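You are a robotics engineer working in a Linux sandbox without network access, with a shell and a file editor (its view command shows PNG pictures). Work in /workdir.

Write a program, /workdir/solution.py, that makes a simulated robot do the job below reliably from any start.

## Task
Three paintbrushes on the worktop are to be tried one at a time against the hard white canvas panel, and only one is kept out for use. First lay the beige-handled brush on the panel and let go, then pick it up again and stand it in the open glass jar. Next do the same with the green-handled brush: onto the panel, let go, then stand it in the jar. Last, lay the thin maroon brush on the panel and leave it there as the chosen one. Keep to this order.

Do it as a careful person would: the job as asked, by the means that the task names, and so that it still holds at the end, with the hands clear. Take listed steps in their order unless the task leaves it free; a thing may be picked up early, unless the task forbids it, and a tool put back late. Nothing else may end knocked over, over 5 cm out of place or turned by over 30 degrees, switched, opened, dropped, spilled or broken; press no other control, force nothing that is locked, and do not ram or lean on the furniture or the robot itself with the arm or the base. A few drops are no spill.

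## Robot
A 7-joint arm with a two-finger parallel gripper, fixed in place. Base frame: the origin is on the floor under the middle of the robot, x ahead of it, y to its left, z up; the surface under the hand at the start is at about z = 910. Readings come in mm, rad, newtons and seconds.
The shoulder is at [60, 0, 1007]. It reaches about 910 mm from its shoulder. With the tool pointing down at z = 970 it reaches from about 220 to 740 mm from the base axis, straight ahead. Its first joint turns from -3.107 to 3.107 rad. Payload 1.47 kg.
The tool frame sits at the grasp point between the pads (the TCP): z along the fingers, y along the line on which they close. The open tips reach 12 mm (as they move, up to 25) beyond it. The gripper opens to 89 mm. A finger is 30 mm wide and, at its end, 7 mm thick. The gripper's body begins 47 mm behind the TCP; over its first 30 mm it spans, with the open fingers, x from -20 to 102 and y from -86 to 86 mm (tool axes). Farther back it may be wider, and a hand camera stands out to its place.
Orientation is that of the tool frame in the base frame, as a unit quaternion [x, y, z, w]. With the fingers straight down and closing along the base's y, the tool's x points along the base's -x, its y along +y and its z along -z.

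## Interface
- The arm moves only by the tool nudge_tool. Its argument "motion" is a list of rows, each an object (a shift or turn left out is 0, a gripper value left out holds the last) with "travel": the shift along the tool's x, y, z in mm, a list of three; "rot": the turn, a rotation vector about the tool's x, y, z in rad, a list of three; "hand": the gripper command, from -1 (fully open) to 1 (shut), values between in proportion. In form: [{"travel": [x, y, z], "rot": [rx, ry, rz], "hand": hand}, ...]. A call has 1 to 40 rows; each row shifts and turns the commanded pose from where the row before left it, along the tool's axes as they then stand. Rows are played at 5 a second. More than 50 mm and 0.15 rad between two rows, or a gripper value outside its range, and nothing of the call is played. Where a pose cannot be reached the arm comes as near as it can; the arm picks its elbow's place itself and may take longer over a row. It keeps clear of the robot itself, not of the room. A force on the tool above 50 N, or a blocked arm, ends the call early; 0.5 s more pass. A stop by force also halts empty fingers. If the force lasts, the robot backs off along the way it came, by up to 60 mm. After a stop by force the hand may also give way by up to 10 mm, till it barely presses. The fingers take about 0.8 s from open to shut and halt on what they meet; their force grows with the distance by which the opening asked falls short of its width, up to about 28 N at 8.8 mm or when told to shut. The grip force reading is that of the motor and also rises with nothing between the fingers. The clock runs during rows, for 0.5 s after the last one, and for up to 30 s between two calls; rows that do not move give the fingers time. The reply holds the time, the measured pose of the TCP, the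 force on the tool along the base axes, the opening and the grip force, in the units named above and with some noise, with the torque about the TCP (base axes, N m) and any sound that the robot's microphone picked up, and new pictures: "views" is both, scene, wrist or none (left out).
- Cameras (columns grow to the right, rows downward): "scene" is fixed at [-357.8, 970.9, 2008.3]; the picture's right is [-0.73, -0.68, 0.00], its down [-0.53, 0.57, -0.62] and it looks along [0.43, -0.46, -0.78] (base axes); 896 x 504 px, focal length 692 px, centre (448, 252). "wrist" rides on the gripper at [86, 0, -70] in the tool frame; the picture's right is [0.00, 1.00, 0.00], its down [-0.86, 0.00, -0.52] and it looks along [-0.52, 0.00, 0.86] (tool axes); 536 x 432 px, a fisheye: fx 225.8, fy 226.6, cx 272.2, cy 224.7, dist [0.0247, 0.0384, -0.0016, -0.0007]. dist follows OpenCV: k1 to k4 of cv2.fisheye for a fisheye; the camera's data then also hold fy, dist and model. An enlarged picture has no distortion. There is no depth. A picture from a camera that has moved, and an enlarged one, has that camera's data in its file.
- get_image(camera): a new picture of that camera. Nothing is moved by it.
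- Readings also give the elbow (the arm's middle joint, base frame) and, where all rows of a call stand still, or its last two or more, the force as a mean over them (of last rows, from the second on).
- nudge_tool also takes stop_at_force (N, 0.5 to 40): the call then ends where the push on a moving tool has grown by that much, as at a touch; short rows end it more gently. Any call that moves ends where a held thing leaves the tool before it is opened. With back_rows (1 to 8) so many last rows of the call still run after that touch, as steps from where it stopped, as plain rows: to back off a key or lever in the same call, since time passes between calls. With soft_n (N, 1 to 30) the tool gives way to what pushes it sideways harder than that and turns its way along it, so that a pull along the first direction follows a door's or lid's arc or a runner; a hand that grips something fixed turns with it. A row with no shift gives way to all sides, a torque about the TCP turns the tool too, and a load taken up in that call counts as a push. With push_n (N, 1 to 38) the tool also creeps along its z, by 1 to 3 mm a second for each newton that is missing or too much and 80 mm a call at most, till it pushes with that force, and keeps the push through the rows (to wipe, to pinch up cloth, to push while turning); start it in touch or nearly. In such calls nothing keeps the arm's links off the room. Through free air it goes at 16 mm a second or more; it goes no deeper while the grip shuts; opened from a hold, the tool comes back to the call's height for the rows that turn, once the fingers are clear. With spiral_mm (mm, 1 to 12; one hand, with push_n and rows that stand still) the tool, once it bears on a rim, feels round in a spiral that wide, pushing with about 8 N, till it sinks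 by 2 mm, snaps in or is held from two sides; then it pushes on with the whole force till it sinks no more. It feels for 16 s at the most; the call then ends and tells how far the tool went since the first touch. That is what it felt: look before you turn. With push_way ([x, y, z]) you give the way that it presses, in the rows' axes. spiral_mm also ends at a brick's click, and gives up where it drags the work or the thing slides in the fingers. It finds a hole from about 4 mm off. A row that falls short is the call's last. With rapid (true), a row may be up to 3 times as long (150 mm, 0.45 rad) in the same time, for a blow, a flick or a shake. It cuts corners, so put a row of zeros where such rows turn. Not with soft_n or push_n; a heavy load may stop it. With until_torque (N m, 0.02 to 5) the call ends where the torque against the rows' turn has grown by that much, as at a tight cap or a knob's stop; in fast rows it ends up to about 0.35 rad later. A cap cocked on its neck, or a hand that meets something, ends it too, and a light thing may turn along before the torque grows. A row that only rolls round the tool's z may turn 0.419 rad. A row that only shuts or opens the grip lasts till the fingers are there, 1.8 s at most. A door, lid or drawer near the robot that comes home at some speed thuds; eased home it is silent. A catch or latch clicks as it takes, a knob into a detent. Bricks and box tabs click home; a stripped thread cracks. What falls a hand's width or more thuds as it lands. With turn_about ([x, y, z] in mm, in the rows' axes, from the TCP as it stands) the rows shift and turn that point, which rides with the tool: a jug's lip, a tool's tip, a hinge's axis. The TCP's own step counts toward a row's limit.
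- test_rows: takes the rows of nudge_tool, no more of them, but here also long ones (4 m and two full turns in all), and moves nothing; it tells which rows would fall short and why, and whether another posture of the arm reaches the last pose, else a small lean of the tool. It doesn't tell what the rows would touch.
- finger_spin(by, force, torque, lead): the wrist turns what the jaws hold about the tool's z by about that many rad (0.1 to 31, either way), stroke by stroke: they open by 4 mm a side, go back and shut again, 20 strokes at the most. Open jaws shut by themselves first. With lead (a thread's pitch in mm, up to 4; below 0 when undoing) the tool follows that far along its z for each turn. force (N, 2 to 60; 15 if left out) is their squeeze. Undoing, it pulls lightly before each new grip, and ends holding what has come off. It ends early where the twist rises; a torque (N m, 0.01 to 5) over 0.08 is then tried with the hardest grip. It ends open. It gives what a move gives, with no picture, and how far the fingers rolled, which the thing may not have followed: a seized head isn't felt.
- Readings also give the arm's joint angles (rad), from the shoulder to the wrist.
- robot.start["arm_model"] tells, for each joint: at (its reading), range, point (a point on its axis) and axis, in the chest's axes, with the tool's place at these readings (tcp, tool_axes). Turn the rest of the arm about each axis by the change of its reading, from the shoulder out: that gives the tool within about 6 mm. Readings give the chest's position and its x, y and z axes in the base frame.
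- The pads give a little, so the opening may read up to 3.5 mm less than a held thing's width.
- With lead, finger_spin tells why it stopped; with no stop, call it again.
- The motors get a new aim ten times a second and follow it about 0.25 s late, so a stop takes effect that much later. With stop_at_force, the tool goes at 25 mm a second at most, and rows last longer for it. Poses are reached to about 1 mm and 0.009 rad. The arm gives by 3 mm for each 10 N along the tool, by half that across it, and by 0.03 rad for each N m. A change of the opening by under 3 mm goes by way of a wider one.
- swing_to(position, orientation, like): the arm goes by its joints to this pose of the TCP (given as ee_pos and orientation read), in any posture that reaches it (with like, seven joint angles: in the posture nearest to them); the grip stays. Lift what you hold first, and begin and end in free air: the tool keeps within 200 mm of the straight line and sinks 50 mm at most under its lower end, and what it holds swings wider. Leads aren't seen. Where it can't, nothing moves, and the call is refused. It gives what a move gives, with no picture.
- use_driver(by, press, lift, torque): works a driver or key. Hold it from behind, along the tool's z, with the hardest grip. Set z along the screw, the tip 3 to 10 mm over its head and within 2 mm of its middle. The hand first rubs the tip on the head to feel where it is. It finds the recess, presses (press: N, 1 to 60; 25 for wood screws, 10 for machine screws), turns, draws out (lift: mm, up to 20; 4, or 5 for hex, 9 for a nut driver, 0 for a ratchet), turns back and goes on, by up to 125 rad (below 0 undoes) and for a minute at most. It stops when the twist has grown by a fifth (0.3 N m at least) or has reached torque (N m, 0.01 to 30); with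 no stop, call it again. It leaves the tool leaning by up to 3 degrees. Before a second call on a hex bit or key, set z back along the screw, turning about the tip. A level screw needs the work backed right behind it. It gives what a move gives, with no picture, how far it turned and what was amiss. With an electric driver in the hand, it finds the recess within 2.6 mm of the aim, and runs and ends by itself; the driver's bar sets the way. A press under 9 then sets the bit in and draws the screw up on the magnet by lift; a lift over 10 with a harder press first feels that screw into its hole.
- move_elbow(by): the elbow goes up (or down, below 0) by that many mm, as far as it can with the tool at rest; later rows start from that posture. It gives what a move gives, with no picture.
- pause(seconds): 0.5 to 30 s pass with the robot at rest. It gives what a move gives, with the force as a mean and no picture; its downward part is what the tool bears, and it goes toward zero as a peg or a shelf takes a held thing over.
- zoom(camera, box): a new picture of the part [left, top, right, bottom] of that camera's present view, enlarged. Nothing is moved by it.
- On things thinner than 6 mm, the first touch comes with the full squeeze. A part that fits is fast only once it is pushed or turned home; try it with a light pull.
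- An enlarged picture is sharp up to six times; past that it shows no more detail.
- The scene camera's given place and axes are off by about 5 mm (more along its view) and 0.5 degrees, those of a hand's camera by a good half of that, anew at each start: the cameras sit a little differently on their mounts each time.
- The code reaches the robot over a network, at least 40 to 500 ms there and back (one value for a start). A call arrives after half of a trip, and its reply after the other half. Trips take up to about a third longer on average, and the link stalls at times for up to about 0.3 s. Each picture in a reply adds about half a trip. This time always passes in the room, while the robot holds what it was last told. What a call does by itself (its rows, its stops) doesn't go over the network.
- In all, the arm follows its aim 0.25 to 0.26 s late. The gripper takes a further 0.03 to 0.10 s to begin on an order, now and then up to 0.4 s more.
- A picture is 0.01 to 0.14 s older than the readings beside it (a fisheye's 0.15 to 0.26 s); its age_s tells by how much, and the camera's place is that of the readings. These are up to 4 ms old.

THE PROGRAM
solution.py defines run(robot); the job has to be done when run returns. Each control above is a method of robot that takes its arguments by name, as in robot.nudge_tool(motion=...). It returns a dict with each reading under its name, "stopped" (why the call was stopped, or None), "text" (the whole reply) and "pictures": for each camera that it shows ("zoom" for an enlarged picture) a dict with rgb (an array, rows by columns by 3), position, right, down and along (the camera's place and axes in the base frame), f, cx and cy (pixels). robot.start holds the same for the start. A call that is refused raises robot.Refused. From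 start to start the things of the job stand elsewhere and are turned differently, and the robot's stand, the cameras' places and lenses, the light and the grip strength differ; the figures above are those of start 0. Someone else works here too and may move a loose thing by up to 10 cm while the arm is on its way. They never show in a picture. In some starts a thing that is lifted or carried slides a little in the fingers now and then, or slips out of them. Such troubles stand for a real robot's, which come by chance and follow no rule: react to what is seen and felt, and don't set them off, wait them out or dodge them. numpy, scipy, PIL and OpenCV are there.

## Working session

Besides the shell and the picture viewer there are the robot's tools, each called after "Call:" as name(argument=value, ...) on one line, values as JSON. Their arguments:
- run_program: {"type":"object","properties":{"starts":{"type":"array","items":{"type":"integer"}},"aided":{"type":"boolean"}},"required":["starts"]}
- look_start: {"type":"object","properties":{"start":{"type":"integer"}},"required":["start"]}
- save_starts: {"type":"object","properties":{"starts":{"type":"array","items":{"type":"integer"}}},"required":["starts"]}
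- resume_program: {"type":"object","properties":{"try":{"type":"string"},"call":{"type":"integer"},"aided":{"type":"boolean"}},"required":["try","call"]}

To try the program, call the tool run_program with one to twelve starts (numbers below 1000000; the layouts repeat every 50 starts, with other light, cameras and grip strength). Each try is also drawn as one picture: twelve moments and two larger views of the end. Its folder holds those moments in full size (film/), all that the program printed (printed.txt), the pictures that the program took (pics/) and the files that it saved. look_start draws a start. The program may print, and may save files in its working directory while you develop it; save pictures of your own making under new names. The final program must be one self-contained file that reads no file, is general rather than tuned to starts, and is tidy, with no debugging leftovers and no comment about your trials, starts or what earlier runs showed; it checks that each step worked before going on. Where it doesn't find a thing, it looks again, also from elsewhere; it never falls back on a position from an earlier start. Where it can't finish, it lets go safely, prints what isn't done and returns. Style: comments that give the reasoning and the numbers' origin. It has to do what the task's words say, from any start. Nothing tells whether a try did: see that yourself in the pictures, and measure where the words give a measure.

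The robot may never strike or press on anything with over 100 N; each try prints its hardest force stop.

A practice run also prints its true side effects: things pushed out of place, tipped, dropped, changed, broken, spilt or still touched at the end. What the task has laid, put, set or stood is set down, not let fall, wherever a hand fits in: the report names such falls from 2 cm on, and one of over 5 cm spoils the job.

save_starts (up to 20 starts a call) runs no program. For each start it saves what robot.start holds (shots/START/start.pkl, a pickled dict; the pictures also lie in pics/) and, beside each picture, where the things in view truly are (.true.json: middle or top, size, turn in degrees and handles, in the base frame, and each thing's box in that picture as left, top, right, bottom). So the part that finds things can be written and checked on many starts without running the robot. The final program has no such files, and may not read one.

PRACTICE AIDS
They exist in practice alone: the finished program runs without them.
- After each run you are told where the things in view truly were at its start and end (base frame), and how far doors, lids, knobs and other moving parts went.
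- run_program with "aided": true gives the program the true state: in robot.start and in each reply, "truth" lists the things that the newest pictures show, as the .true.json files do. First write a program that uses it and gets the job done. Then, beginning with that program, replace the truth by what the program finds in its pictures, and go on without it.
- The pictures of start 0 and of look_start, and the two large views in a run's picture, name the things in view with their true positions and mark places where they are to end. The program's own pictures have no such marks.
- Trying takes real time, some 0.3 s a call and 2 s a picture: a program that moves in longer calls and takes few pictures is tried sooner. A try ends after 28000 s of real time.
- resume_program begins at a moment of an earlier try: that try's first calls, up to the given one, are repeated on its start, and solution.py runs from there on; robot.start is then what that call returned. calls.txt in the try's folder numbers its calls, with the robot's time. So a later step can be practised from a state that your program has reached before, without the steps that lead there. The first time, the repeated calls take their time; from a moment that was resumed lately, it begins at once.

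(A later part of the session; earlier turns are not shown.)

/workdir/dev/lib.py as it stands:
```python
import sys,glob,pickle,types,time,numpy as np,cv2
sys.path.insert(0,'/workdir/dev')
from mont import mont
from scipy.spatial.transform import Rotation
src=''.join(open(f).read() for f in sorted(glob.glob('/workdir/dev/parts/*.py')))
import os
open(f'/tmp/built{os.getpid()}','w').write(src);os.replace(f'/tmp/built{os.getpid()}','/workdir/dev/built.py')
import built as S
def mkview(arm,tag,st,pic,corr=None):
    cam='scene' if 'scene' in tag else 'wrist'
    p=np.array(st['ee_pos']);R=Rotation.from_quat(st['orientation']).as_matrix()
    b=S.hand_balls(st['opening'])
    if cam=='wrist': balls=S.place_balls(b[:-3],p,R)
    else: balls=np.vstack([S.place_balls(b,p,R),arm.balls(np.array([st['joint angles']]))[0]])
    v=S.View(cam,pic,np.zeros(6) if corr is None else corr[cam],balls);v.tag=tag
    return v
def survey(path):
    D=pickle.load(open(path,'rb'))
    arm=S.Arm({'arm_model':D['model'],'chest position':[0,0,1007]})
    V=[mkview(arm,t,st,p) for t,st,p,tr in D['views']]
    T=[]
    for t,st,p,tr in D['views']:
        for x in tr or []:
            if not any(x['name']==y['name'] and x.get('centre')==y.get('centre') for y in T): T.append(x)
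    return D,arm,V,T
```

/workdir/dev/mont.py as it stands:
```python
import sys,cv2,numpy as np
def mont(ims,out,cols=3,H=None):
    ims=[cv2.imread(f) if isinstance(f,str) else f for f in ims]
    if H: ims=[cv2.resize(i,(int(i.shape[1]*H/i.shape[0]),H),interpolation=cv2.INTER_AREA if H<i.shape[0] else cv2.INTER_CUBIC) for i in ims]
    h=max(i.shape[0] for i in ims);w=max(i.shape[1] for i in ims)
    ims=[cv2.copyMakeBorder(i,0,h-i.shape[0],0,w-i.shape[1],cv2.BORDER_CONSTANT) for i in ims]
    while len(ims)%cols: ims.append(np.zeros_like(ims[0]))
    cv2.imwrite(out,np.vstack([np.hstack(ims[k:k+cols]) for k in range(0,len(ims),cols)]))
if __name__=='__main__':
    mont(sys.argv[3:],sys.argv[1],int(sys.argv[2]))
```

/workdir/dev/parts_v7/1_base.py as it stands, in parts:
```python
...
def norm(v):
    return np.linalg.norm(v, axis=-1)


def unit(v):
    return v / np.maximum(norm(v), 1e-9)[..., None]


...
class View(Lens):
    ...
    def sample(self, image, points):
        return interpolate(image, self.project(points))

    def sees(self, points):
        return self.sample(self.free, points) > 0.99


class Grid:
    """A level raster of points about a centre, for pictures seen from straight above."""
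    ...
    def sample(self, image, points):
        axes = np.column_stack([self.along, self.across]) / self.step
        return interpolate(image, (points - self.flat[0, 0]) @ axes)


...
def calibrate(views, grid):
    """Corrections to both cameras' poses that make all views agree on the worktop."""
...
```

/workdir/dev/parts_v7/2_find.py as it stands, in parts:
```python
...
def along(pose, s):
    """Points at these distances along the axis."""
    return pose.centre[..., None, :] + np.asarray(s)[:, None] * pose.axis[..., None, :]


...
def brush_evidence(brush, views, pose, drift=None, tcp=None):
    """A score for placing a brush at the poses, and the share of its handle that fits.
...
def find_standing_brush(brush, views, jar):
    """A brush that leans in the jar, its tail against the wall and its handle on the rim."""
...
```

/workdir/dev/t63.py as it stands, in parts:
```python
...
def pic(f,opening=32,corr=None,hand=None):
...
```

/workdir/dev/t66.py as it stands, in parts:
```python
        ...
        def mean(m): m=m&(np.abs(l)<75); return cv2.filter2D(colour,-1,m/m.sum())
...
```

Call:
run_program(starts=[270,271,272,273,274,275,276,277,278,279])

```text
start 270: the program ran to its end; ended at 402 s after 273 calls; force stops 0; side effects: none; picture: runs/038_start270/film.png
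truly, at the start (base frame, mm): flat paintbrush middle [120.0, 502.0, 917.0], turned 135.0 degrees; small canvas panel middle [317.0, 277.0, 912.0], turned 16.0 degrees; brush jar top [274.0, 587.0, 914.0], turned 22.0 degrees; flat paintbrush middle [184.0, 566.0, 917.0], turned 135.0 degrees; short maroon paintbrush middle [480.0, 403.0, 914.0], turned -172.0 degrees; glass jar middle [274.0, 587.0, 961.0], turned 22.0 degrees; water mister middle [405.0, 681.0, 1022.0], turned -125.0 degrees; water mister trigger middle [423.0, 706.0, 1090.0], turned to -0.0 degrees (shut 0.0, open 20.0); rubber stamp middle [462.0, 144.0, 949.0], turned -45.0 degrees
truly, at the end (base frame, mm): flat paintbrush middle [277.0, 609.0, 1023.0], turned 86.0 degrees; small canvas panel middle [322.0, 284.0, 912.0], turned 15.0 degrees; brush jar top [274.0, 587.0, 914.0], turned 22.0 degrees; flat paintbrush middle [265.0, 606.0, 1025.0], turned 92.0 degrees; short maroon paintbrush middle [319.0, 284.0, 918.0], turned 141.0 degrees; glass jar middle [274.0, 587.0, 961.0], turned 22.0 degrees; water mister trigger middle [423.0, 706.0, 1090.0], turned to -0.0 degrees (shut 0.0, open 20.0); water mister middle [405.0, 681.0, 1022.0], turned -125.0 degrees; rubber stamp middle [462.0, 144.0, 949.0], turned -45.0 degrees; ink pad middle [550.0, 239.0, 918.0], turned -45.0 degrees; top sink unit drawer middle [395.0, 418.0, 787.0], slid to 0.0 (shut 0.0, open 475.0); mixing cup middle [525.0, 589.0, 936.0], turned 135.0 degrees; green paint pump head middle [673.0, 411.0, 1095.0], slid to -0.0 (shut 0.0, open 20.0)
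truly, parts that move: water mister trigger turns from 0 (shut) to 20 (open) degrees: -0 at the start, -0 to -0 on the way, -0 at the end; green paint pump head slides from 0 (shut) to 20 (open) mm: -0 at the start, -0 to -0 on the way, -0 at the end; top sink unit drawer slides from 0 (shut) to 475 (open) mm: 0 at the start, 0 to 0 on the way, 0 at the end; second sink unit drawer slides from 0 (shut) to 475 (open) mm: 0 at the start, 0 to 0 on the way, 0 at the end
Done: two brushes stand in the jar, the maroon one lies on the panel.

start 271: the program ran to its end; ended at 356 s after 273 calls; force stops 0; side effects: none; picture: runs/038_start271/film.png
truly, at the start (base frame, mm): flat paintbrush middle [198.0, 431.0, 917.0], turned 128.0 degrees; small canvas panel middle [374.0, 226.0, 912.0], turned -140.0 degrees; brush jar top [240.0, 719.0, 914.0], turned -24.0 degrees; flat paintbrush middle [194.0, 569.0, 917.0], turned 137.0 degrees; short maroon paintbrush middle [395.0, 438.0, 914.0], turned 177.0 degrees; rubber stamp middle [497.0, 108.0, 949.0], turned -45.0 degrees; green paint pump head middle [658.0, 370.0, 1095.0], slid to -0.0 (shut 0.0, open 20.0); ink pad middle [585.0, 203.0, 918.0], turned -45.0 degrees; water mister middle [441.0, 646.0, 1022.0], turned -125.0 degrees; water mister trigger middle [458.0, 671.0, 1090.0], turned to -0.0 degrees (shut 0.0, open 20.0); mixing cup middle [510.0, 548.0, 936.0], turned 135.0 degrees; top sink unit drawer middle [430.0, 383.0, 787.0], slid to 0.0 (shut 0.0, open 475.0)
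truly, at the end (base frame, mm): flat paintbrush middle [225.0, 735.0, 1023.0], turned 133.0 degrees; small canvas panel middle [372.0, 226.0, 912.0], turned -140.0 degrees; brush jar top [240.0, 719.0, 914.0], turned -24.0 degrees; flat paintbrush middle [254.0, 703.0, 1025.0], turned -75.0 degrees; short maroon paintbrush middle [376.0, 224.0, 918.0], turned 93.0 degrees; water mister trigger middle [458.0, 671.0, 1090.0], turned to -0.0 degrees (shut 0.0, open 20.0); water mister middle [441.0, 646.0, 1022.0], turned -125.0 degrees; glass jar middle [240.0, 719.0, 961.0], turned -24.0 degrees; mixing cup middle [510.0, 548.0, 936.0], turned 135.0 degrees; green paint pump head middle [658.0, 370.0, 1095.0], slid to -0.0 (shut 0.0, open 20.0)
truly, parts that move: green paint pump head slides from 0 (shut) to 20 (open) mm: -0 at the start, -0 to -0 on the way, -0 at the end; water mister trigger turns from 0 (shut) to 20 (open) degrees: -0 at the start, -0 to -0 on the way, -0 at the end; top sink unit drawer slides from 0 (shut) to 475 (open) mm: 0 at the start, 0 to 0 on the way, 0 at the end; tap spout turns from 0 (shut) to 60 (open) degrees: 0 at the start, 0 to 0 on the way, 0 at the end; second sink unit drawer slides from 0 (shut) to 475 (open) mm: 0 at the start, 0 to 0 on the way, 0 at the end; tap lever turns from 0 (shut) to 40 (open) degrees: -0 at the start, -0 to -0 on the way, -0 at the end
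Done: two brushes stand in the jar, the maroon one lies on the panel.

start 272: the program ran to its end; ended at 422 s after 281 calls; force stops 0; side effects: none; picture: runs/038_start272/film.png
truly, at the start (base frame, mm): flat paintbrush middle [28.0, 467.0, 917.0], turned 135.0 degrees; small canvas panel middle [269.0, 240.0, 912.0], turned -95.0 degrees; brush jar top [80.0, 657.0, 914.0], turned 55.0 degrees; flat paintbrush middle [92.0, 530.0, 917.0], turned 135.0 degrees; short maroon paintbrush middle [357.0, 403.0, 914.0], turned 150.0 degrees; glass jar middle [80.0, 657.0, 961.0], turned 55.0 degrees
truly, at the end (base frame, mm): flat paintbrush middle [100.0, 666.0, 1023.0], turned 30.0 degrees; small canvas panel middle [275.0, 246.0, 912.0], turned -95.0 degrees; brush jar top [80.0, 657.0, 914.0], turned 55.0 degrees; flat paintbrush middle [68.0, 638.0, 1025.0], turned -98.0 degrees; short maroon paintbrush middle [277.0, 245.0, 918.0], turned 140.0 degrees; glass jar middle [80.0, 657.0, 961.0], turned 55.0 degrees; water mister trigger middle [387.0, 671.0, 1090.0], turned to -0.0 degrees (shut 0.0, open 20.0); water mister middle [370.0, 646.0, 1022.0], turned -125.0 degrees; mixing cup middle [433.0, 554.0, 936.0], turned 135.0 degrees
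truly, parts that move: water mister trigger turns from 0 (shut) to 20 (open) degrees: -0 at the start, -0 to -0 on the way, -0 at the end; green paint pump head slides from 0 (shut) to 20 (open) mm: -0 at the start, -0 to -0 on the way, -0 at the end; tap spout turns from 0 (shut) to 60 (open) degrees: 0 at the start, 0 to 0 on the way, 0 at the end; tap lever turns from 0 (shut) to 40 (open) degrees: -0 at the start, -0 to -0 on the way, -0 at the end
Done: two brushes stand in the jar, the maroon one lies on the panel.

start 273: the program ran to its end; ended at 421 s after 279 calls; force stops 0; side effects: none; picture: runs/038_start273/film.png
truly, at the start (base frame, mm): flat paintbrush middle [76.0, 585.0, 917.0], turned 145.0 degrees; small canvas panel middle [348.0, 314.0, 912.0], turned 162.0 degrees; brush jar top [310.0, 514.0, 914.0], turned 140.0 degrees; flat paintbrush middle [195.0, 662.0, 917.0], turned 126.0 degrees; short maroon paintbrush middle [486.0, 515.0, 914.0], turned 101.0 degrees
truly, at the end (base frame, mm): flat paintbrush middle [315.0, 536.0, 1023.0], turned 81.0 degrees; small canvas panel middle [348.0, 314.0, 912.0], turned 162.0 degrees; flat paintbrush middle [302.0, 533.0, 1026.0], turned 80.0 degrees; short maroon paintbrush middle [347.0, 311.0, 918.0], turned 109.0 degrees; glass jar middle [310.0, 514.0, 961.0], turned 140.0 degrees; rubber stamp middle [497.0, 179.0, 949.0], turned -45.0 degrees; ink pad middle [585.0, 274.0, 918.0], turned -45.0 degrees; water mister middle [441.0, 716.0, 1022.0], turned -125.0 degrees; water mister trigger middle [458.0, 741.0, 1090.0], turned to -0.0 degrees (shut 0.0, open 20.0)
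truly, parts that move: water mister trigger turns from 0 (shut) to 20 (open) degrees: -0 at the start, -0 to -0 on the way, -0 at the end; green paint pump head slides from 0 (shut) to 20 (open) mm: -0 at the start, -0 to -0 on the way, -0 at the end
Done: two brushes stand in the jar, the maroon one lies on the panel.

start 274: the program ran to its end; ended at 426 s after 273 calls; force stops 0; side effects: none; picture: runs/038_start274/film.png
truly, at the start (base frame, mm): flat paintbrush middle [98.0, 417.0, 917.0], turned 127.0 degrees; small canvas panel middle [297.0, 283.0, 912.0], turned -135.0 degrees; brush jar top [217.0, 841.0, 914.0], turned -49.0 degrees; flat paintbrush middle [74.0, 558.0, 917.0], turned 137.0 degrees; short maroon paintbrush middle [315.0, 466.0, 914.0], turned 151.0 degrees
truly, at the end (base frame, mm): flat paintbrush middle [204.0, 859.0, 1023.0], turned 129.0 degrees; small canvas panel middle [292.0, 282.0, 912.0], turned -134.0 degrees; brush jar top [217.0, 841.0, 914.0], turned -49.0 degrees; flat paintbrush middle [223.0, 819.0, 1025.0], turned -51.0 degrees; short maroon paintbrush middle [294.0, 284.0, 918.0], turned 101.0 degrees; water mister trigger middle [423.0, 706.0, 1090.0], turned to -0.0 degrees (shut 0.0, open 20.0); water mister middle [405.0, 681.0, 1022.0], turned -125.0 degrees; mixing cup middle [479.0, 543.0, 936.0], turned 135.0 degrees
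truly, parts that move: water mister trigger turns from 0 (shut) to 20 (open) degrees: -0 at the start, -0 to -0 on the way, -0 at the end; green paint pump head slides from 0 (shut) to 20 (open) mm: -0 at the start, -0 to -0 on the way, -0 at the end; top sink unit drawer slides from 0 (shut) to 475 (open) mm: 0 at the start, 0 to 0 on the way, 0 at the end; second sink unit drawer slides from 0 (shut) to 475 (open) mm: 0 at the start, 0 to 0 on the way, 0 at the end; tap spout turns from 0 (shut) to 60 (open) degrees: 0 at the start, 0 to 0 on the way, 0 at the end; tap lever turns from 0 (shut) to 40 (open) degrees: -0 at the start, -0 to -0 on the way, -0 at the end
Done: two brushes stand in the jar, the maroon one lies on the panel.

start 275: the program ran to its end; ended at 353 s after 273 calls; force stops 0; side effects: none; picture: runs/038_start275/film.png
truly, at the start (base frame, mm): flat paintbrush middle [128.0, 503.0, 917.0], turned 164.0 degrees; small canvas panel middle [327.0, 327.0, 912.0], turned 52.0 degrees; brush jar top [307.0, 617.0, 914.0], turned -167.0 degrees; flat paintbrush middle [206.0, 558.0, 917.0], turned 135.0 degrees; short maroon paintbrush middle [538.0, 379.0, 914.0], turned 80.0 degrees
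truly, at the end (base frame, mm): flat paintbrush middle [302.0, 638.0, 1023.0], turned 100.0 degrees; small canvas panel middle [332.0, 329.0, 912.0], turned 52.0 degrees; brush jar top [307.0, 617.0, 914.0], turned -167.0 degrees; flat paintbrush middle [315.0, 637.0, 1026.0], turned 99.0 degrees; short maroon paintbrush middle [332.0, 331.0, 918.0], turned 107.0 degrees; glass jar middle [307.0, 617.0, 961.0], turned -167.0 degrees; water mister trigger middle [493.0, 706.0, 1090.0], turned to -0.0 degrees (shut 0.0, open 20.0); water mister middle [476.0, 681.0, 1022.0], turned -125.0 degrees; mixing cup middle [547.0, 581.0, 936.0], turned 135.0 degrees
truly, parts that move: water mister trigger turns from 0 (shut) to 20 (open) degrees: -0 at the start, -0 to -0 on the way, -0 at the end; green paint pump head slides from 0 (shut) to 20 (open) mm: -0 at the start, -0 to -0 on the way, -0 at the end; top sink unit drawer slides from 0 (shut) to 475 (open) mm: 0 at the start, 0 to 0 on the way, 0 at the end; second sink unit drawer slides from 0 (shut) to 475 (open) mm: 0 at the start, 0 to 0 on the way, 0 at the end
Done: two brushes stand in the jar, the maroon one lies on the panel.

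start 276: the program ran to its end; ended at 615 s after 370 calls; force stops 0; side effects: none; picture: runs/038_start276/film.png
truly, at the start (base frame, mm): flat paintbrush middle [367.0, 426.0, 917.0], turned 110.0 degrees; small canvas panel middle [409.0, 62.0, 912.0], turned 180.0 degrees; brush jar top [566.0, 439.0, 914.0], turned 6.0 degrees; flat paintbrush middle [461.0, 320.0, 917.0], turned 90.0 degrees; short maroon paintbrush middle [512.0, 53.0, 914.0], turned 84.0 degrees; glass jar middle [566.0, 439.0, 961.0], turned 6.0 degrees
truly, at the end (base frame, mm): flat paintbrush middle [575.0, 460.0, 1023.0], turned 64.0 degrees; small canvas panel middle [413.0, 61.0, 912.0], turned 179.0 degrees; brush jar top [566.0, 439.0, 914.0], turned 6.0 degrees; flat paintbrush middle [567.0, 417.0, 1028.0], turned -109.0 degrees; short maroon paintbrush middle [413.0, 60.0, 918.0], turned 55.0 degrees; green paint pump head middle [698.0, -135.0, 1095.0], slid to -0.0 (shut 0.0, open 20.0); rubber stamp middle [428.0, -175.0, 949.0], turned -90.0 degrees; ink pad middle [558.0, -170.0, 918.0], turned -90.0 degrees; green paint pump middle [719.0, -135.0, 988.0], turned -90.0 degrees; mixing cup middle [719.0, 95.0, 936.0], turned 90.0 degrees; mixing cup middle [771.0, -10.0, 936.0], turned 90.0 degrees; water mister middle [768.0, 245.0, 1022.0], turned -170.0 degrees; water mister trigger middle [798.0, 251.0, 1090.0], turned to -0.0 degrees (shut 0.0, open 20.0)
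truly, parts that move: water mister trigger turns from 0 (shut) to 20 (open) degrees: -0 at the start, -0 to -0 on the way, -0 at the end; green paint pump head slides from 0 (shut) to 20 (open) mm: -0 at the start, -0 to -0 on the way, -0 at the end; top sink unit drawer slides from 0 (shut) to 475 (open) mm: 0 at the start, 0 to 0 on the way, 0 at the end; tap spout turns from 0 (shut) to 60 (open) degrees: 0 at the start, 0 to 0 on the way, 0 at the end; tap lever turns from 0 (shut) to 40 (open) degrees: -0 at the start, -0 to -0 on the way, -0 at the end
Setback: the green brush isn't seen in the jar
Setback: can't find the green brush
Not done: the green brush is still to be stood in the jar

start 277: the program ran to its end; ended at 379 s after 276 calls; force stops 0; side effects: none; picture: runs/038_start277/film.png
truly, at the start (base frame, mm): flat paintbrush middle [260.0, 247.0, 917.0], turned 156.0 degrees; small canvas panel middle [458.0, 45.0, 912.0], turned -145.0 degrees; brush jar top [573.0, 630.0, 914.0], turned -168.0 degrees; flat paintbrush middle [358.0, 387.0, 917.0], turned 135.0 degrees; short maroon paintbrush middle [582.0, 291.0, 914.0], turned -115.0 degrees; water mister trigger middle [564.0, 494.0, 1090.0], turned to -0.0 degrees (shut 0.0, open 20.0); water mister middle [547.0, 469.0, 1022.0], turned -125.0 degrees; lid middle [460.0, 601.0, 917.0], turned 135.0 degrees; dark blue paint bottle middle [631.0, 447.0, 1476.0], turned -61.0 degrees; sky blue paint bottle middle [556.0, 532.0, 1478.0], turned -11.0 degrees; top sink unit drawer middle [536.0, 206.0, 787.0], slid to 0.0 (shut 0.0, open 475.0)
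truly, at the end (base frame, mm): flat paintbrush middle [588.0, 613.0, 1023.0], turned -45.0 degrees; small canvas panel middle [460.0, 45.0, 912.0], turned -144.0 degrees; brush jar top [573.0, 630.0, 914.0], turned -168.0 degrees; flat paintbrush middle [553.0, 638.0, 1025.0], turned -176.0 degrees; short maroon paintbrush middle [458.0, 47.0, 918.0], turned -90.0 degrees; water mister trigger middle [564.0, 494.0, 1090.0], turned to -0.0 degrees (shut 0.0, open 20.0); water mister middle [547.0, 469.0, 1022.0], turned -125.0 degrees; rubber stamp middle [603.0, -69.0, 949.0], turned -45.0 degrees; top sink unit drawer middle [536.0, 206.0, 787.0], slid to 0.0 (shut 0.0, open 475.0)
truly, parts that move: water mister trigger turns from 0 (shut) to 20 (open) degrees: -0 at the start, -0 to -0 on the way, -0 at the end; top sink unit drawer slides from 0 (shut) to 475 (open) mm: 0 at the start, 0 to 0 on the way, 0 at the end; green paint pump head slides from 0 (shut) to 20 (open) mm: -0 at the start, -0 to -0 on the way, -0 at the end; tap spout turns from 0 (shut) to 60 (open) degrees: 0 at the start, 0 to 0 on the way, 0 at the end; tap lever turns from 0 (shut) to 40 (open) degrees: -0 at the start, -0 to -0 on the way, -0 at the end; second sink unit drawer slides from 0 (shut) to 475 (open) mm: 0 at the start, 0 to 0 on the way, 0 at the end
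Done: two brushes stand in the jar, the maroon one lies on the panel.

start 278: the program ran to its end; ended at 388 s after 273 calls; force stops 0; side effects: none; picture: runs/038_start278/film.png
truly, at the start (base frame, mm): flat paintbrush middle [357.0, 363.0, 917.0], turned 77.0 degrees; small canvas panel middle [474.0, 80.0, 912.0], turned 0.0 degrees; brush jar top [636.0, 215.0, 914.0], turned 173.0 degrees; flat paintbrush middle [543.0, 320.0, 917.0], turned 90.0 degrees; short maroon paintbrush middle [650.0, 72.0, 914.0], turned -147.0 degrees; rubber stamp middle [428.0, -175.0, 949.0], turned -90.0 degrees; ink pad middle [558.0, -170.0, 918.0], turned -90.0 degrees; green paint pump head middle [780.0, -135.0, 1095.0], slid to -0.0 (shut 0.0, open 20.0)
truly, at the end (base frame, mm): flat paintbrush middle [651.0, 231.0, 1023.0], turned 50.0 degrees; small canvas panel middle [475.0, 77.0, 912.0], turned -1.0 degrees; brush jar top [636.0, 215.0, 914.0], turned 173.0 degrees; flat paintbrush middle [640.0, 237.0, 1025.0], turned 55.0 degrees; short maroon paintbrush middle [477.0, 78.0, 918.0], turned -125.0 degrees; glass jar middle [636.0, 215.0, 961.0], turned 173.0 degrees; water mister trigger middle [798.0, 251.0, 1090.0], turned to -0.0 degrees (shut 0.0, open 20.0); water mister middle [768.0, 245.0, 1022.0], turned -170.0 degrees; rubber stamp middle [428.0, -175.0, 949.0], turned -90.0 degrees; ink pad middle [558.0, -170.0, 918.0], turned -90.0 degrees; top sink unit drawer middle [575.0, 67.0, 787.0], slid to 0.0 (shut 0.0, open 475.0)
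truly, parts that move: green paint pump head slides from 0 (shut) to 20 (open) mm: -0 at the start, -0 to -0 on the way, -0 at the end; water mister trigger turns from 0 (shut) to 20 (open) degrees: -0 at the start, -0 to -0 on the way, -0 at the end; top sink unit drawer slides from 0 (shut) to 475 (open) mm: 0 at the start, 0 to 0 on the way, 0 at the end; second sink unit drawer slides from 0 (shut) to 475 (open) mm: 0 at the start, 0 to 0 on the way, 0 at the end
Done: two brushes stand in the jar, the maroon one lies on the panel.

start 279: the program ran to its end; ended at 389 s after 273 calls; force stops 0; side effects: none; picture: runs/038_start279/film.png
truly, at the start (base frame, mm): flat paintbrush middle [64.0, 365.0, 917.0], turned 136.0 degrees; small canvas panel middle [245.0, 231.0, 912.0], turned -135.0 degrees; flat paintbrush middle [57.0, 472.0, 917.0], turned 139.0 degrees; short maroon paintbrush middle [384.0, 316.0, 914.0], turned 107.0 degrees; green paint pump head middle [575.0, 313.0, 1095.0], slid to -0.0 (shut 0.0, open 20.0); green paint pump middle [590.0, 328.0, 988.0], turned -45.0 degrees; ink pad middle [515.0, 203.0, 918.0], turned -45.0 degrees; rubber stamp middle [426.0, 108.0, 949.0], turned -45.0 degrees; mixing cup middle [538.0, 453.0, 936.0], turned 135.0 degrees; mixing cup middle [427.0, 491.0, 936.0], turned 135.0 degrees; top sink unit drawer middle [359.0, 383.0, 787.0], slid to 0.0 (shut 0.0, open 475.0); water mister trigger middle [387.0, 671.0, 1090.0], turned to -0.0 degrees (shut 0.0, open 20.0); water mister middle [370.0, 646.0, 1022.0], turned -125.0 degrees
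truly, at the end (base frame, mm): flat paintbrush middle [69.0, 615.0, 1023.0], turned 128.0 degrees; small canvas panel middle [239.0, 229.0, 912.0], turned -135.0 degrees; flat paintbrush middle [60.0, 605.0, 1024.0], turned 136.0 degrees; short maroon paintbrush middle [242.0, 229.0, 918.0], turned 99.0 degrees; glass jar middle [81.0, 597.0, 961.0], turned -48.0 degrees; water mister trigger middle [387.0, 671.0, 1090.0], turned to -0.0 degrees (shut 0.0, open 20.0); water mister middle [370.0, 646.0, 1022.0], turned -125.0 degrees; mixing cup middle [427.0, 491.0, 936.0], turned 135.0 degrees; green paint pump head middle [575.0, 313.0, 1095.0], slid to -0.0 (shut 0.0, open 20.0)
truly, parts that move: green paint pump head slides from 0 (shut) to 20 (open) mm: -0 at the start, -0 to -0 on the way, -0 at the end; top sink unit drawer slides from 0 (shut) to 475 (open) mm: 0 at the start, 0 to 0 on the way, 0 at the end; water mister trigger turns from 0 (shut) to 20 (open) degrees: -0 at the start, -0 to -0 on the way, -0 at the end; second sink unit drawer slides from 0 (shut) to 475 (open) mm: 0 at the start, 0 to 0 on the way, 0 at the end; third sink unit drawer slides from 0 (shut) to 475 (open) mm: 0 at the start, 0 to 0 on the way, 0 at the end
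Done: two brushes stand in the jar, the maroon one lies on the panel.
```

```bash
cd /workdir; md5sum solution.py; cd runs/038_start276; ls pics | tail -72 | tr '\n' ' '; cd ../../dev; python - <<'E'
import cv2,glob
from mont import mont
F=sorted(glob.glob('/workdir/runs/038_start276/pics/*.png'))
z=F[-57:-36]
print([f.split('/')[-1] for f in z])
mont([cv2.imread(f) for f in z if 'zoom' in f][:12],'m.png',4,300)
E
```

```text
4feed6c7cc6c2d91ad7a4c355273146e  solution.py
349_wrist.json 349_wrist.png 350_zoom.json 350_zoom.png 351_zoom.json 351_zoom.png 354_wrist.json 354_wrist.png 355_zoom.json 355_zoom.png 356_zoom.json 356_zoom.png 359_wrist.json 359_wrist.png 360_zoom.json 360_zoom.png 361_zoom.json 361_zoom.png 364_wrist.json 364_wrist.png 365_zoom.json 365_zoom.png 366_zoom.json 366_zoom.png 369_wrist.json 369_wrist.png 370_zoom.json 370_zoom.png 371_zoom.json 371_zoom.png 374_wrist.json 374_wrist.png 375_zoom.json 375_zoom.png 376_zoom.json 376_zoom.png 380_wrist.json 380_wrist.png 381_zoom.json 381_zoom.png 382_zoom.json 382_zoom.png 385_wrist.json 385_wrist.png 386_zoom.json 386_zoom.png 387_zoom.json 387_zoom.png 390_wrist.json 390_wrist.png 391_zoom.json 391_zoom.png 392_zoom.json 392_zoom.png 395_wrist.json 395_wrist.png 396_zoom.json 396_zoom.png 397_zoom.json 397_zoom.png 400_wrist.json 400_wrist.png 401_zoom.json 401_zoom.png 402_zoom.json 402_zoom.png 405_wrist.json 405_wrist.png 406_zoom.json 406_zoom.png 407_zoom.json 407_zoom.png ['307_wrist.png', '308_zoom.png', '309_zoom.png', '317_wrist.png', '318_zoom.png', '319_zoom.png', '322_wrist.png', '323_zoom.png', '324_zoom.png', '327_wrist.png', '328_zoom.png', '329_zoom.png', '332_wrist.png', '333_zoom.png', '334_zoom.png', '337_wrist.png', '338_zoom.png', '339_zoom.png', '342_wrist.png', '344_zoom.png',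 '345_zoom.png']
```

View /workdir/dev/m.png

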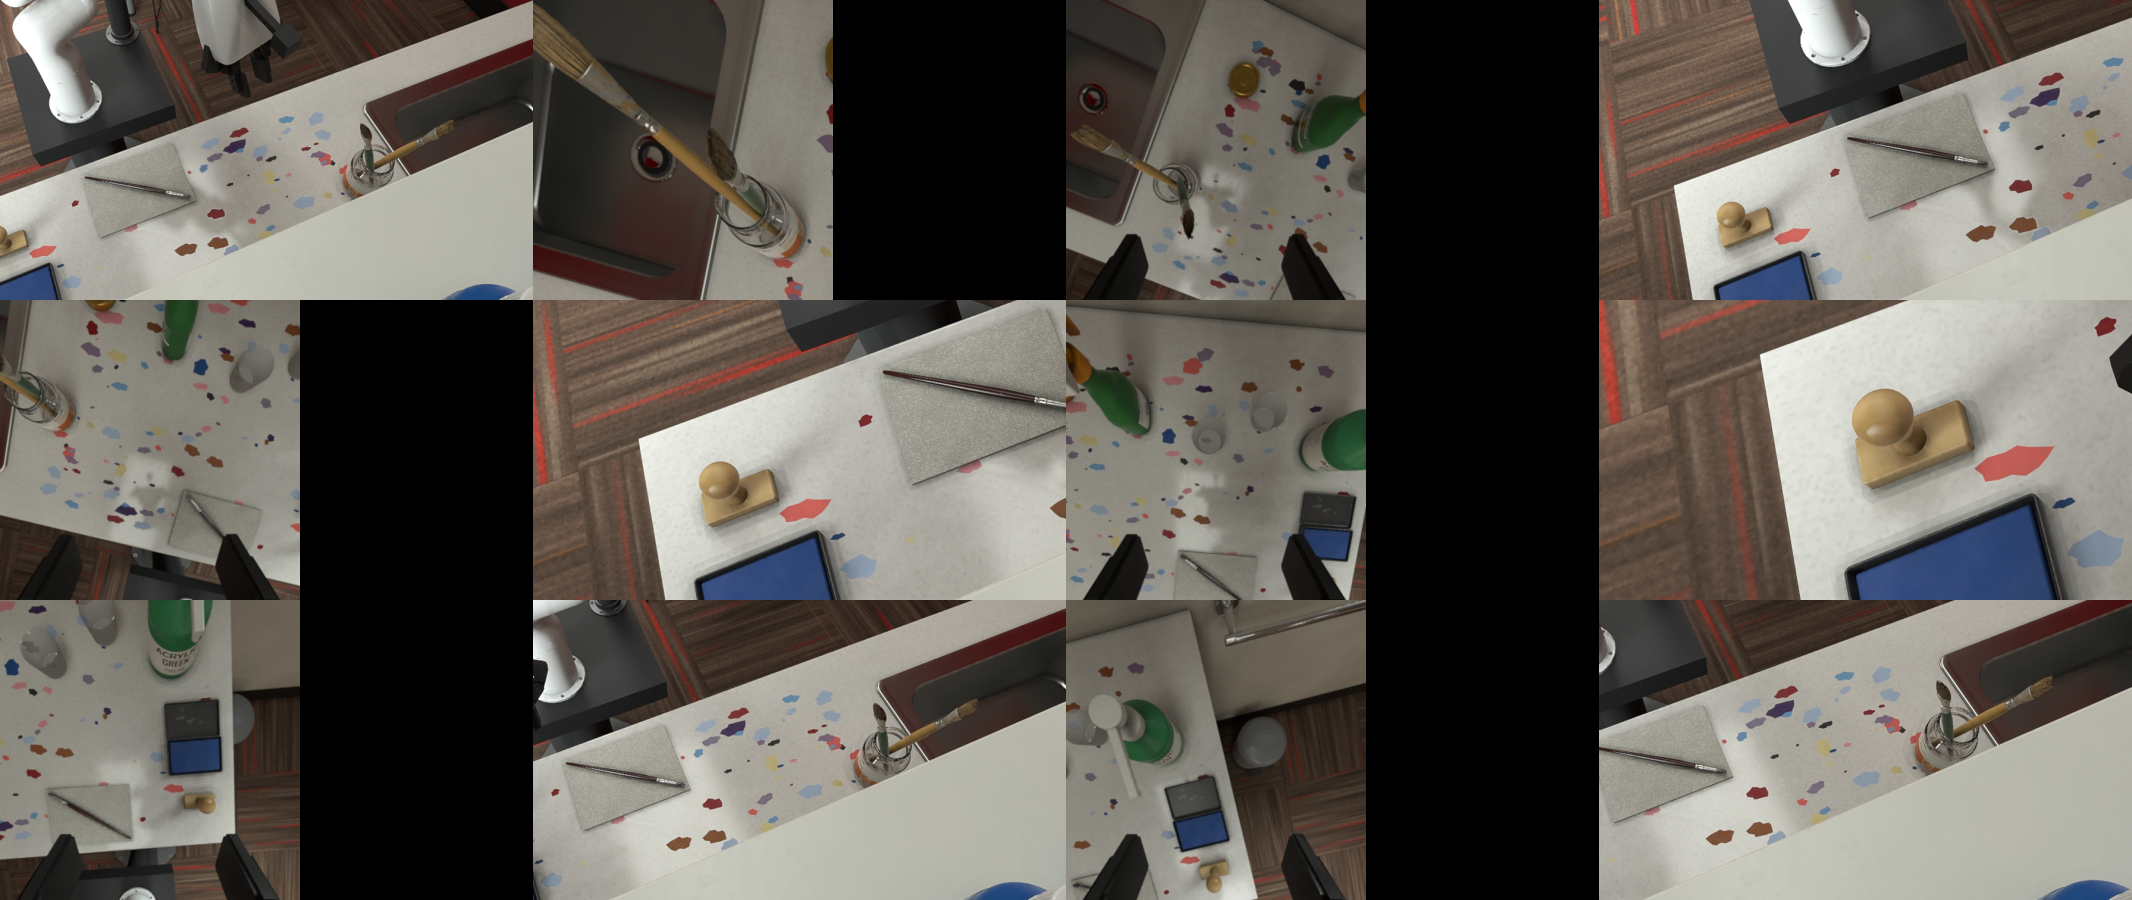

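```bash
cd /workdir/dev; cat > t74.py <<'E'
from t63 import *
D='/workdir/runs/038_start276/pics/'
def surv(files,corr=None,op=89):
    V=[];hand=None
    for f in files:
        v=pic(f,op,corr,hand);hand=v.hand or hand;V.append(v)
    return V
A=sorted(glob.glob(D+'*.png'));A=[f for f in A if not f.endswith('000_scene.png') and not f.endswith('000_wrist.png')]
V=surv(A[:18])
corr=S.calibrate([v for v in V if not v.fisheye],S.Grid(np.array([620,60,910.]),np.array([0,1.,0]),(640,330),1.5))
jar=np.array([566,439,910.]);G=S.GREEN_BRUSH
sets={'check':surv(A[-57:-54],corr,32),'s1':surv(A[-54:-36],corr),'s2':surv(A[-36:-18],corr),'s3':surv(A[-18:],corr)}
pickle.dump({k:[(v.camera,v.data,v.free) for v in V] for k,V in sets.items()}|{'corr':corr},open('/tmp/s276.pkl','wb'))
ims=[]
for k,V in sets.items():
    pose,sc=S.find_standing_brush(G,V,jar);print(k,pose.centre.round(),pose.axis.round(2),'%.2f'%sc)
    for v in V:
        ax=S.along(pose,np.linspace(-116,49,24));seen=v.sees(ax)
        if seen.sum()<3: continue
        br=S.norm(np.cross(pose.axis,S.unit(pose.centre-v.position)))
        sh=np.median(v.sample(v.shade,S.along(pose,np.linspace(0,45,12))),0);ch=(sh[0]-(sh[1]+sh[2])/2)+.866j*(sh[1]-sh[2])
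        print('   ',v.camera[0],'F' if v.fisheye else 'z',seen.sum(),'broad %.2f share %.2f'%(br,S.brush_evidence(G,[v],pose)[1]),f'L{sh.mean():.2f} c{abs(ch):.2f} h{np.degrees(np.angle(ch)):.0f}')
        if k in('check','s1'):
            side=S.unit(np.cross(pose.axis,pose.centre-v.position))
            pts=S.along(pose,np.arange(-130,130,.8))[:,None]+np.arange(-25,25,.6)[:,None]*side
            ims+=[v.sample(v.data['rgb'],pts)[::-1,:,::-1].astype(np.uint8)]
cv2.imwrite('m.png',np.hstack(ims))
E
python t74.py
```

```text
check [ 552.  426. 1027.] [ 0.03 -0.34  0.94] 0.09
    w F 24 broad 0.30 share -0.00 L-0.39 c0.42 h40
    s z 24 broad 0.29 share 0.10 L-0.69 c0.18 h33
    w z 24 broad 0.30 share -0.02 L-0.28 c0.55 h41
s1 [ 568.  420. 1025.] [-0.11 -0.36  0.93] 0.25
    w F 24 broad 0.33 share 0.00 L-1.00 c0.13 h105
    w z 24 broad 0.33 share 0.01 L-1.01 c0.12 h102
    w F 24 broad 0.27 share 0.07 L-0.90 c0.17 h122
    w z 24 broad 0.27 share 0.10 L-0.95 c0.20 h123
    w F 24 broad 0.58 share 0.23 L-1.22 c0.29 h136
    w F 13 broad 0.65 share 0.00 L0.00 c0.00 h0
    s z 24 broad 0.39 share 0.07 L-1.24 c0.17 h121
    w F 6 broad 0.74 share 0.00 L0.00 c0.00 h0
    s z 24 broad 0.39 share 0.07 L-1.22 c0.15 h123
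    s z 24 broad 0.39 share 0.07 L-1.25 c0.17 h125
s2 [ 569.  420. 1025.] [-0.11 -0.36  0.93] 0.26
    s z 24 broad 0.38 share 0.08 L-1.25 c0.16 h125
    w F 9 broad 0.71 share 0.00 L0.00 c0.00 h0
    s z 24 broad 0.38 share 0.07 L-1.21 c0.15 h125
    w F 15 broad 0.62 share 0.03 L0.00 c0.00 h0
    s z 24 broad 0.38 share 0.07 L-1.24 c0.18 h124
    w F 24 broad 0.48 share 0.17 L-1.17 c0.24 h133
    w F 24 broad 0.31 share 0.10 L-0.89 c0.21 h131
    w z 24 broad 0.31 share 0.11 L-0.91 c0.21 h125
    w F 24 broad 0.40 share 0.02 L-1.15 c0.15 h110
    w z 24 broad 0.40 share 0.03 L-1.26 c0.18 h104
s3 [ 569.  419. 1026.] [-0.11 -0.35  0.93] 0.28
    w F 24 broad 0.39 share 0.04 L-1.15 c0.15 h122
    w z 24 broad 0.39 share 0.08 L-1.15 c0.18 h134
    w F 24 broad 0.35 share 0.09 L-1.03 c0.17 h128
    w z 14 broad 0.35 share 0.02 L0.00 c0.00 h0
    w F 24 broad 0.65 share 0.22 L-1.29 c0.31 h137
    w F 12 broad 0.68 share 0.00 L0.00 c0.00 h0
    s z 24 broad 0.39 share 0.07 L-1.24 c0.19 h125
    w F 3 broad 0.77 share 0.00 L0.00 c0.00 h0
    s z 24 broad 0.39 share 0.07 L-1.22 c0.16 h131
    s z 24 broad 0.39 share 0.08 L-1.25 c0.17 h126
```

View /workdir/dev/m.png

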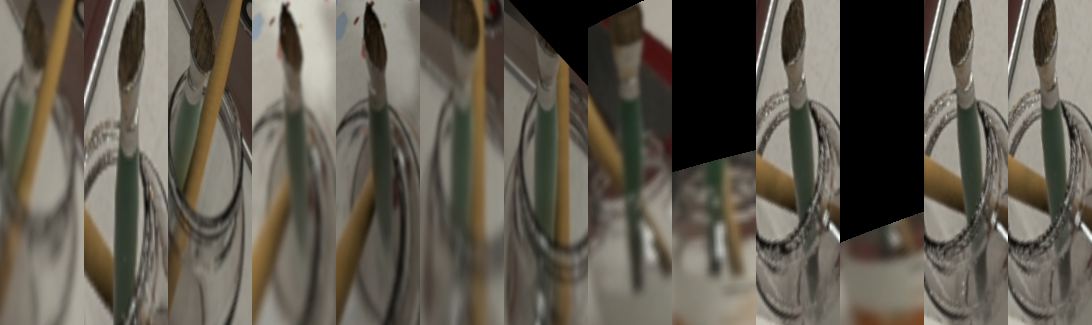

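```bash
cd /workdir; md5sum solution.py; ls dev/parts; wc -l solution.py; ls runs | tail -5
```

```text
4feed6c7cc6c2d91ad7a4c355273146e  solution.py
1_base.py
2_find.py
3_plan.py
4_hand.py
5_job.py
1773 solution.py
038_start275
038_start276
038_start277
038_start278
038_start279
```

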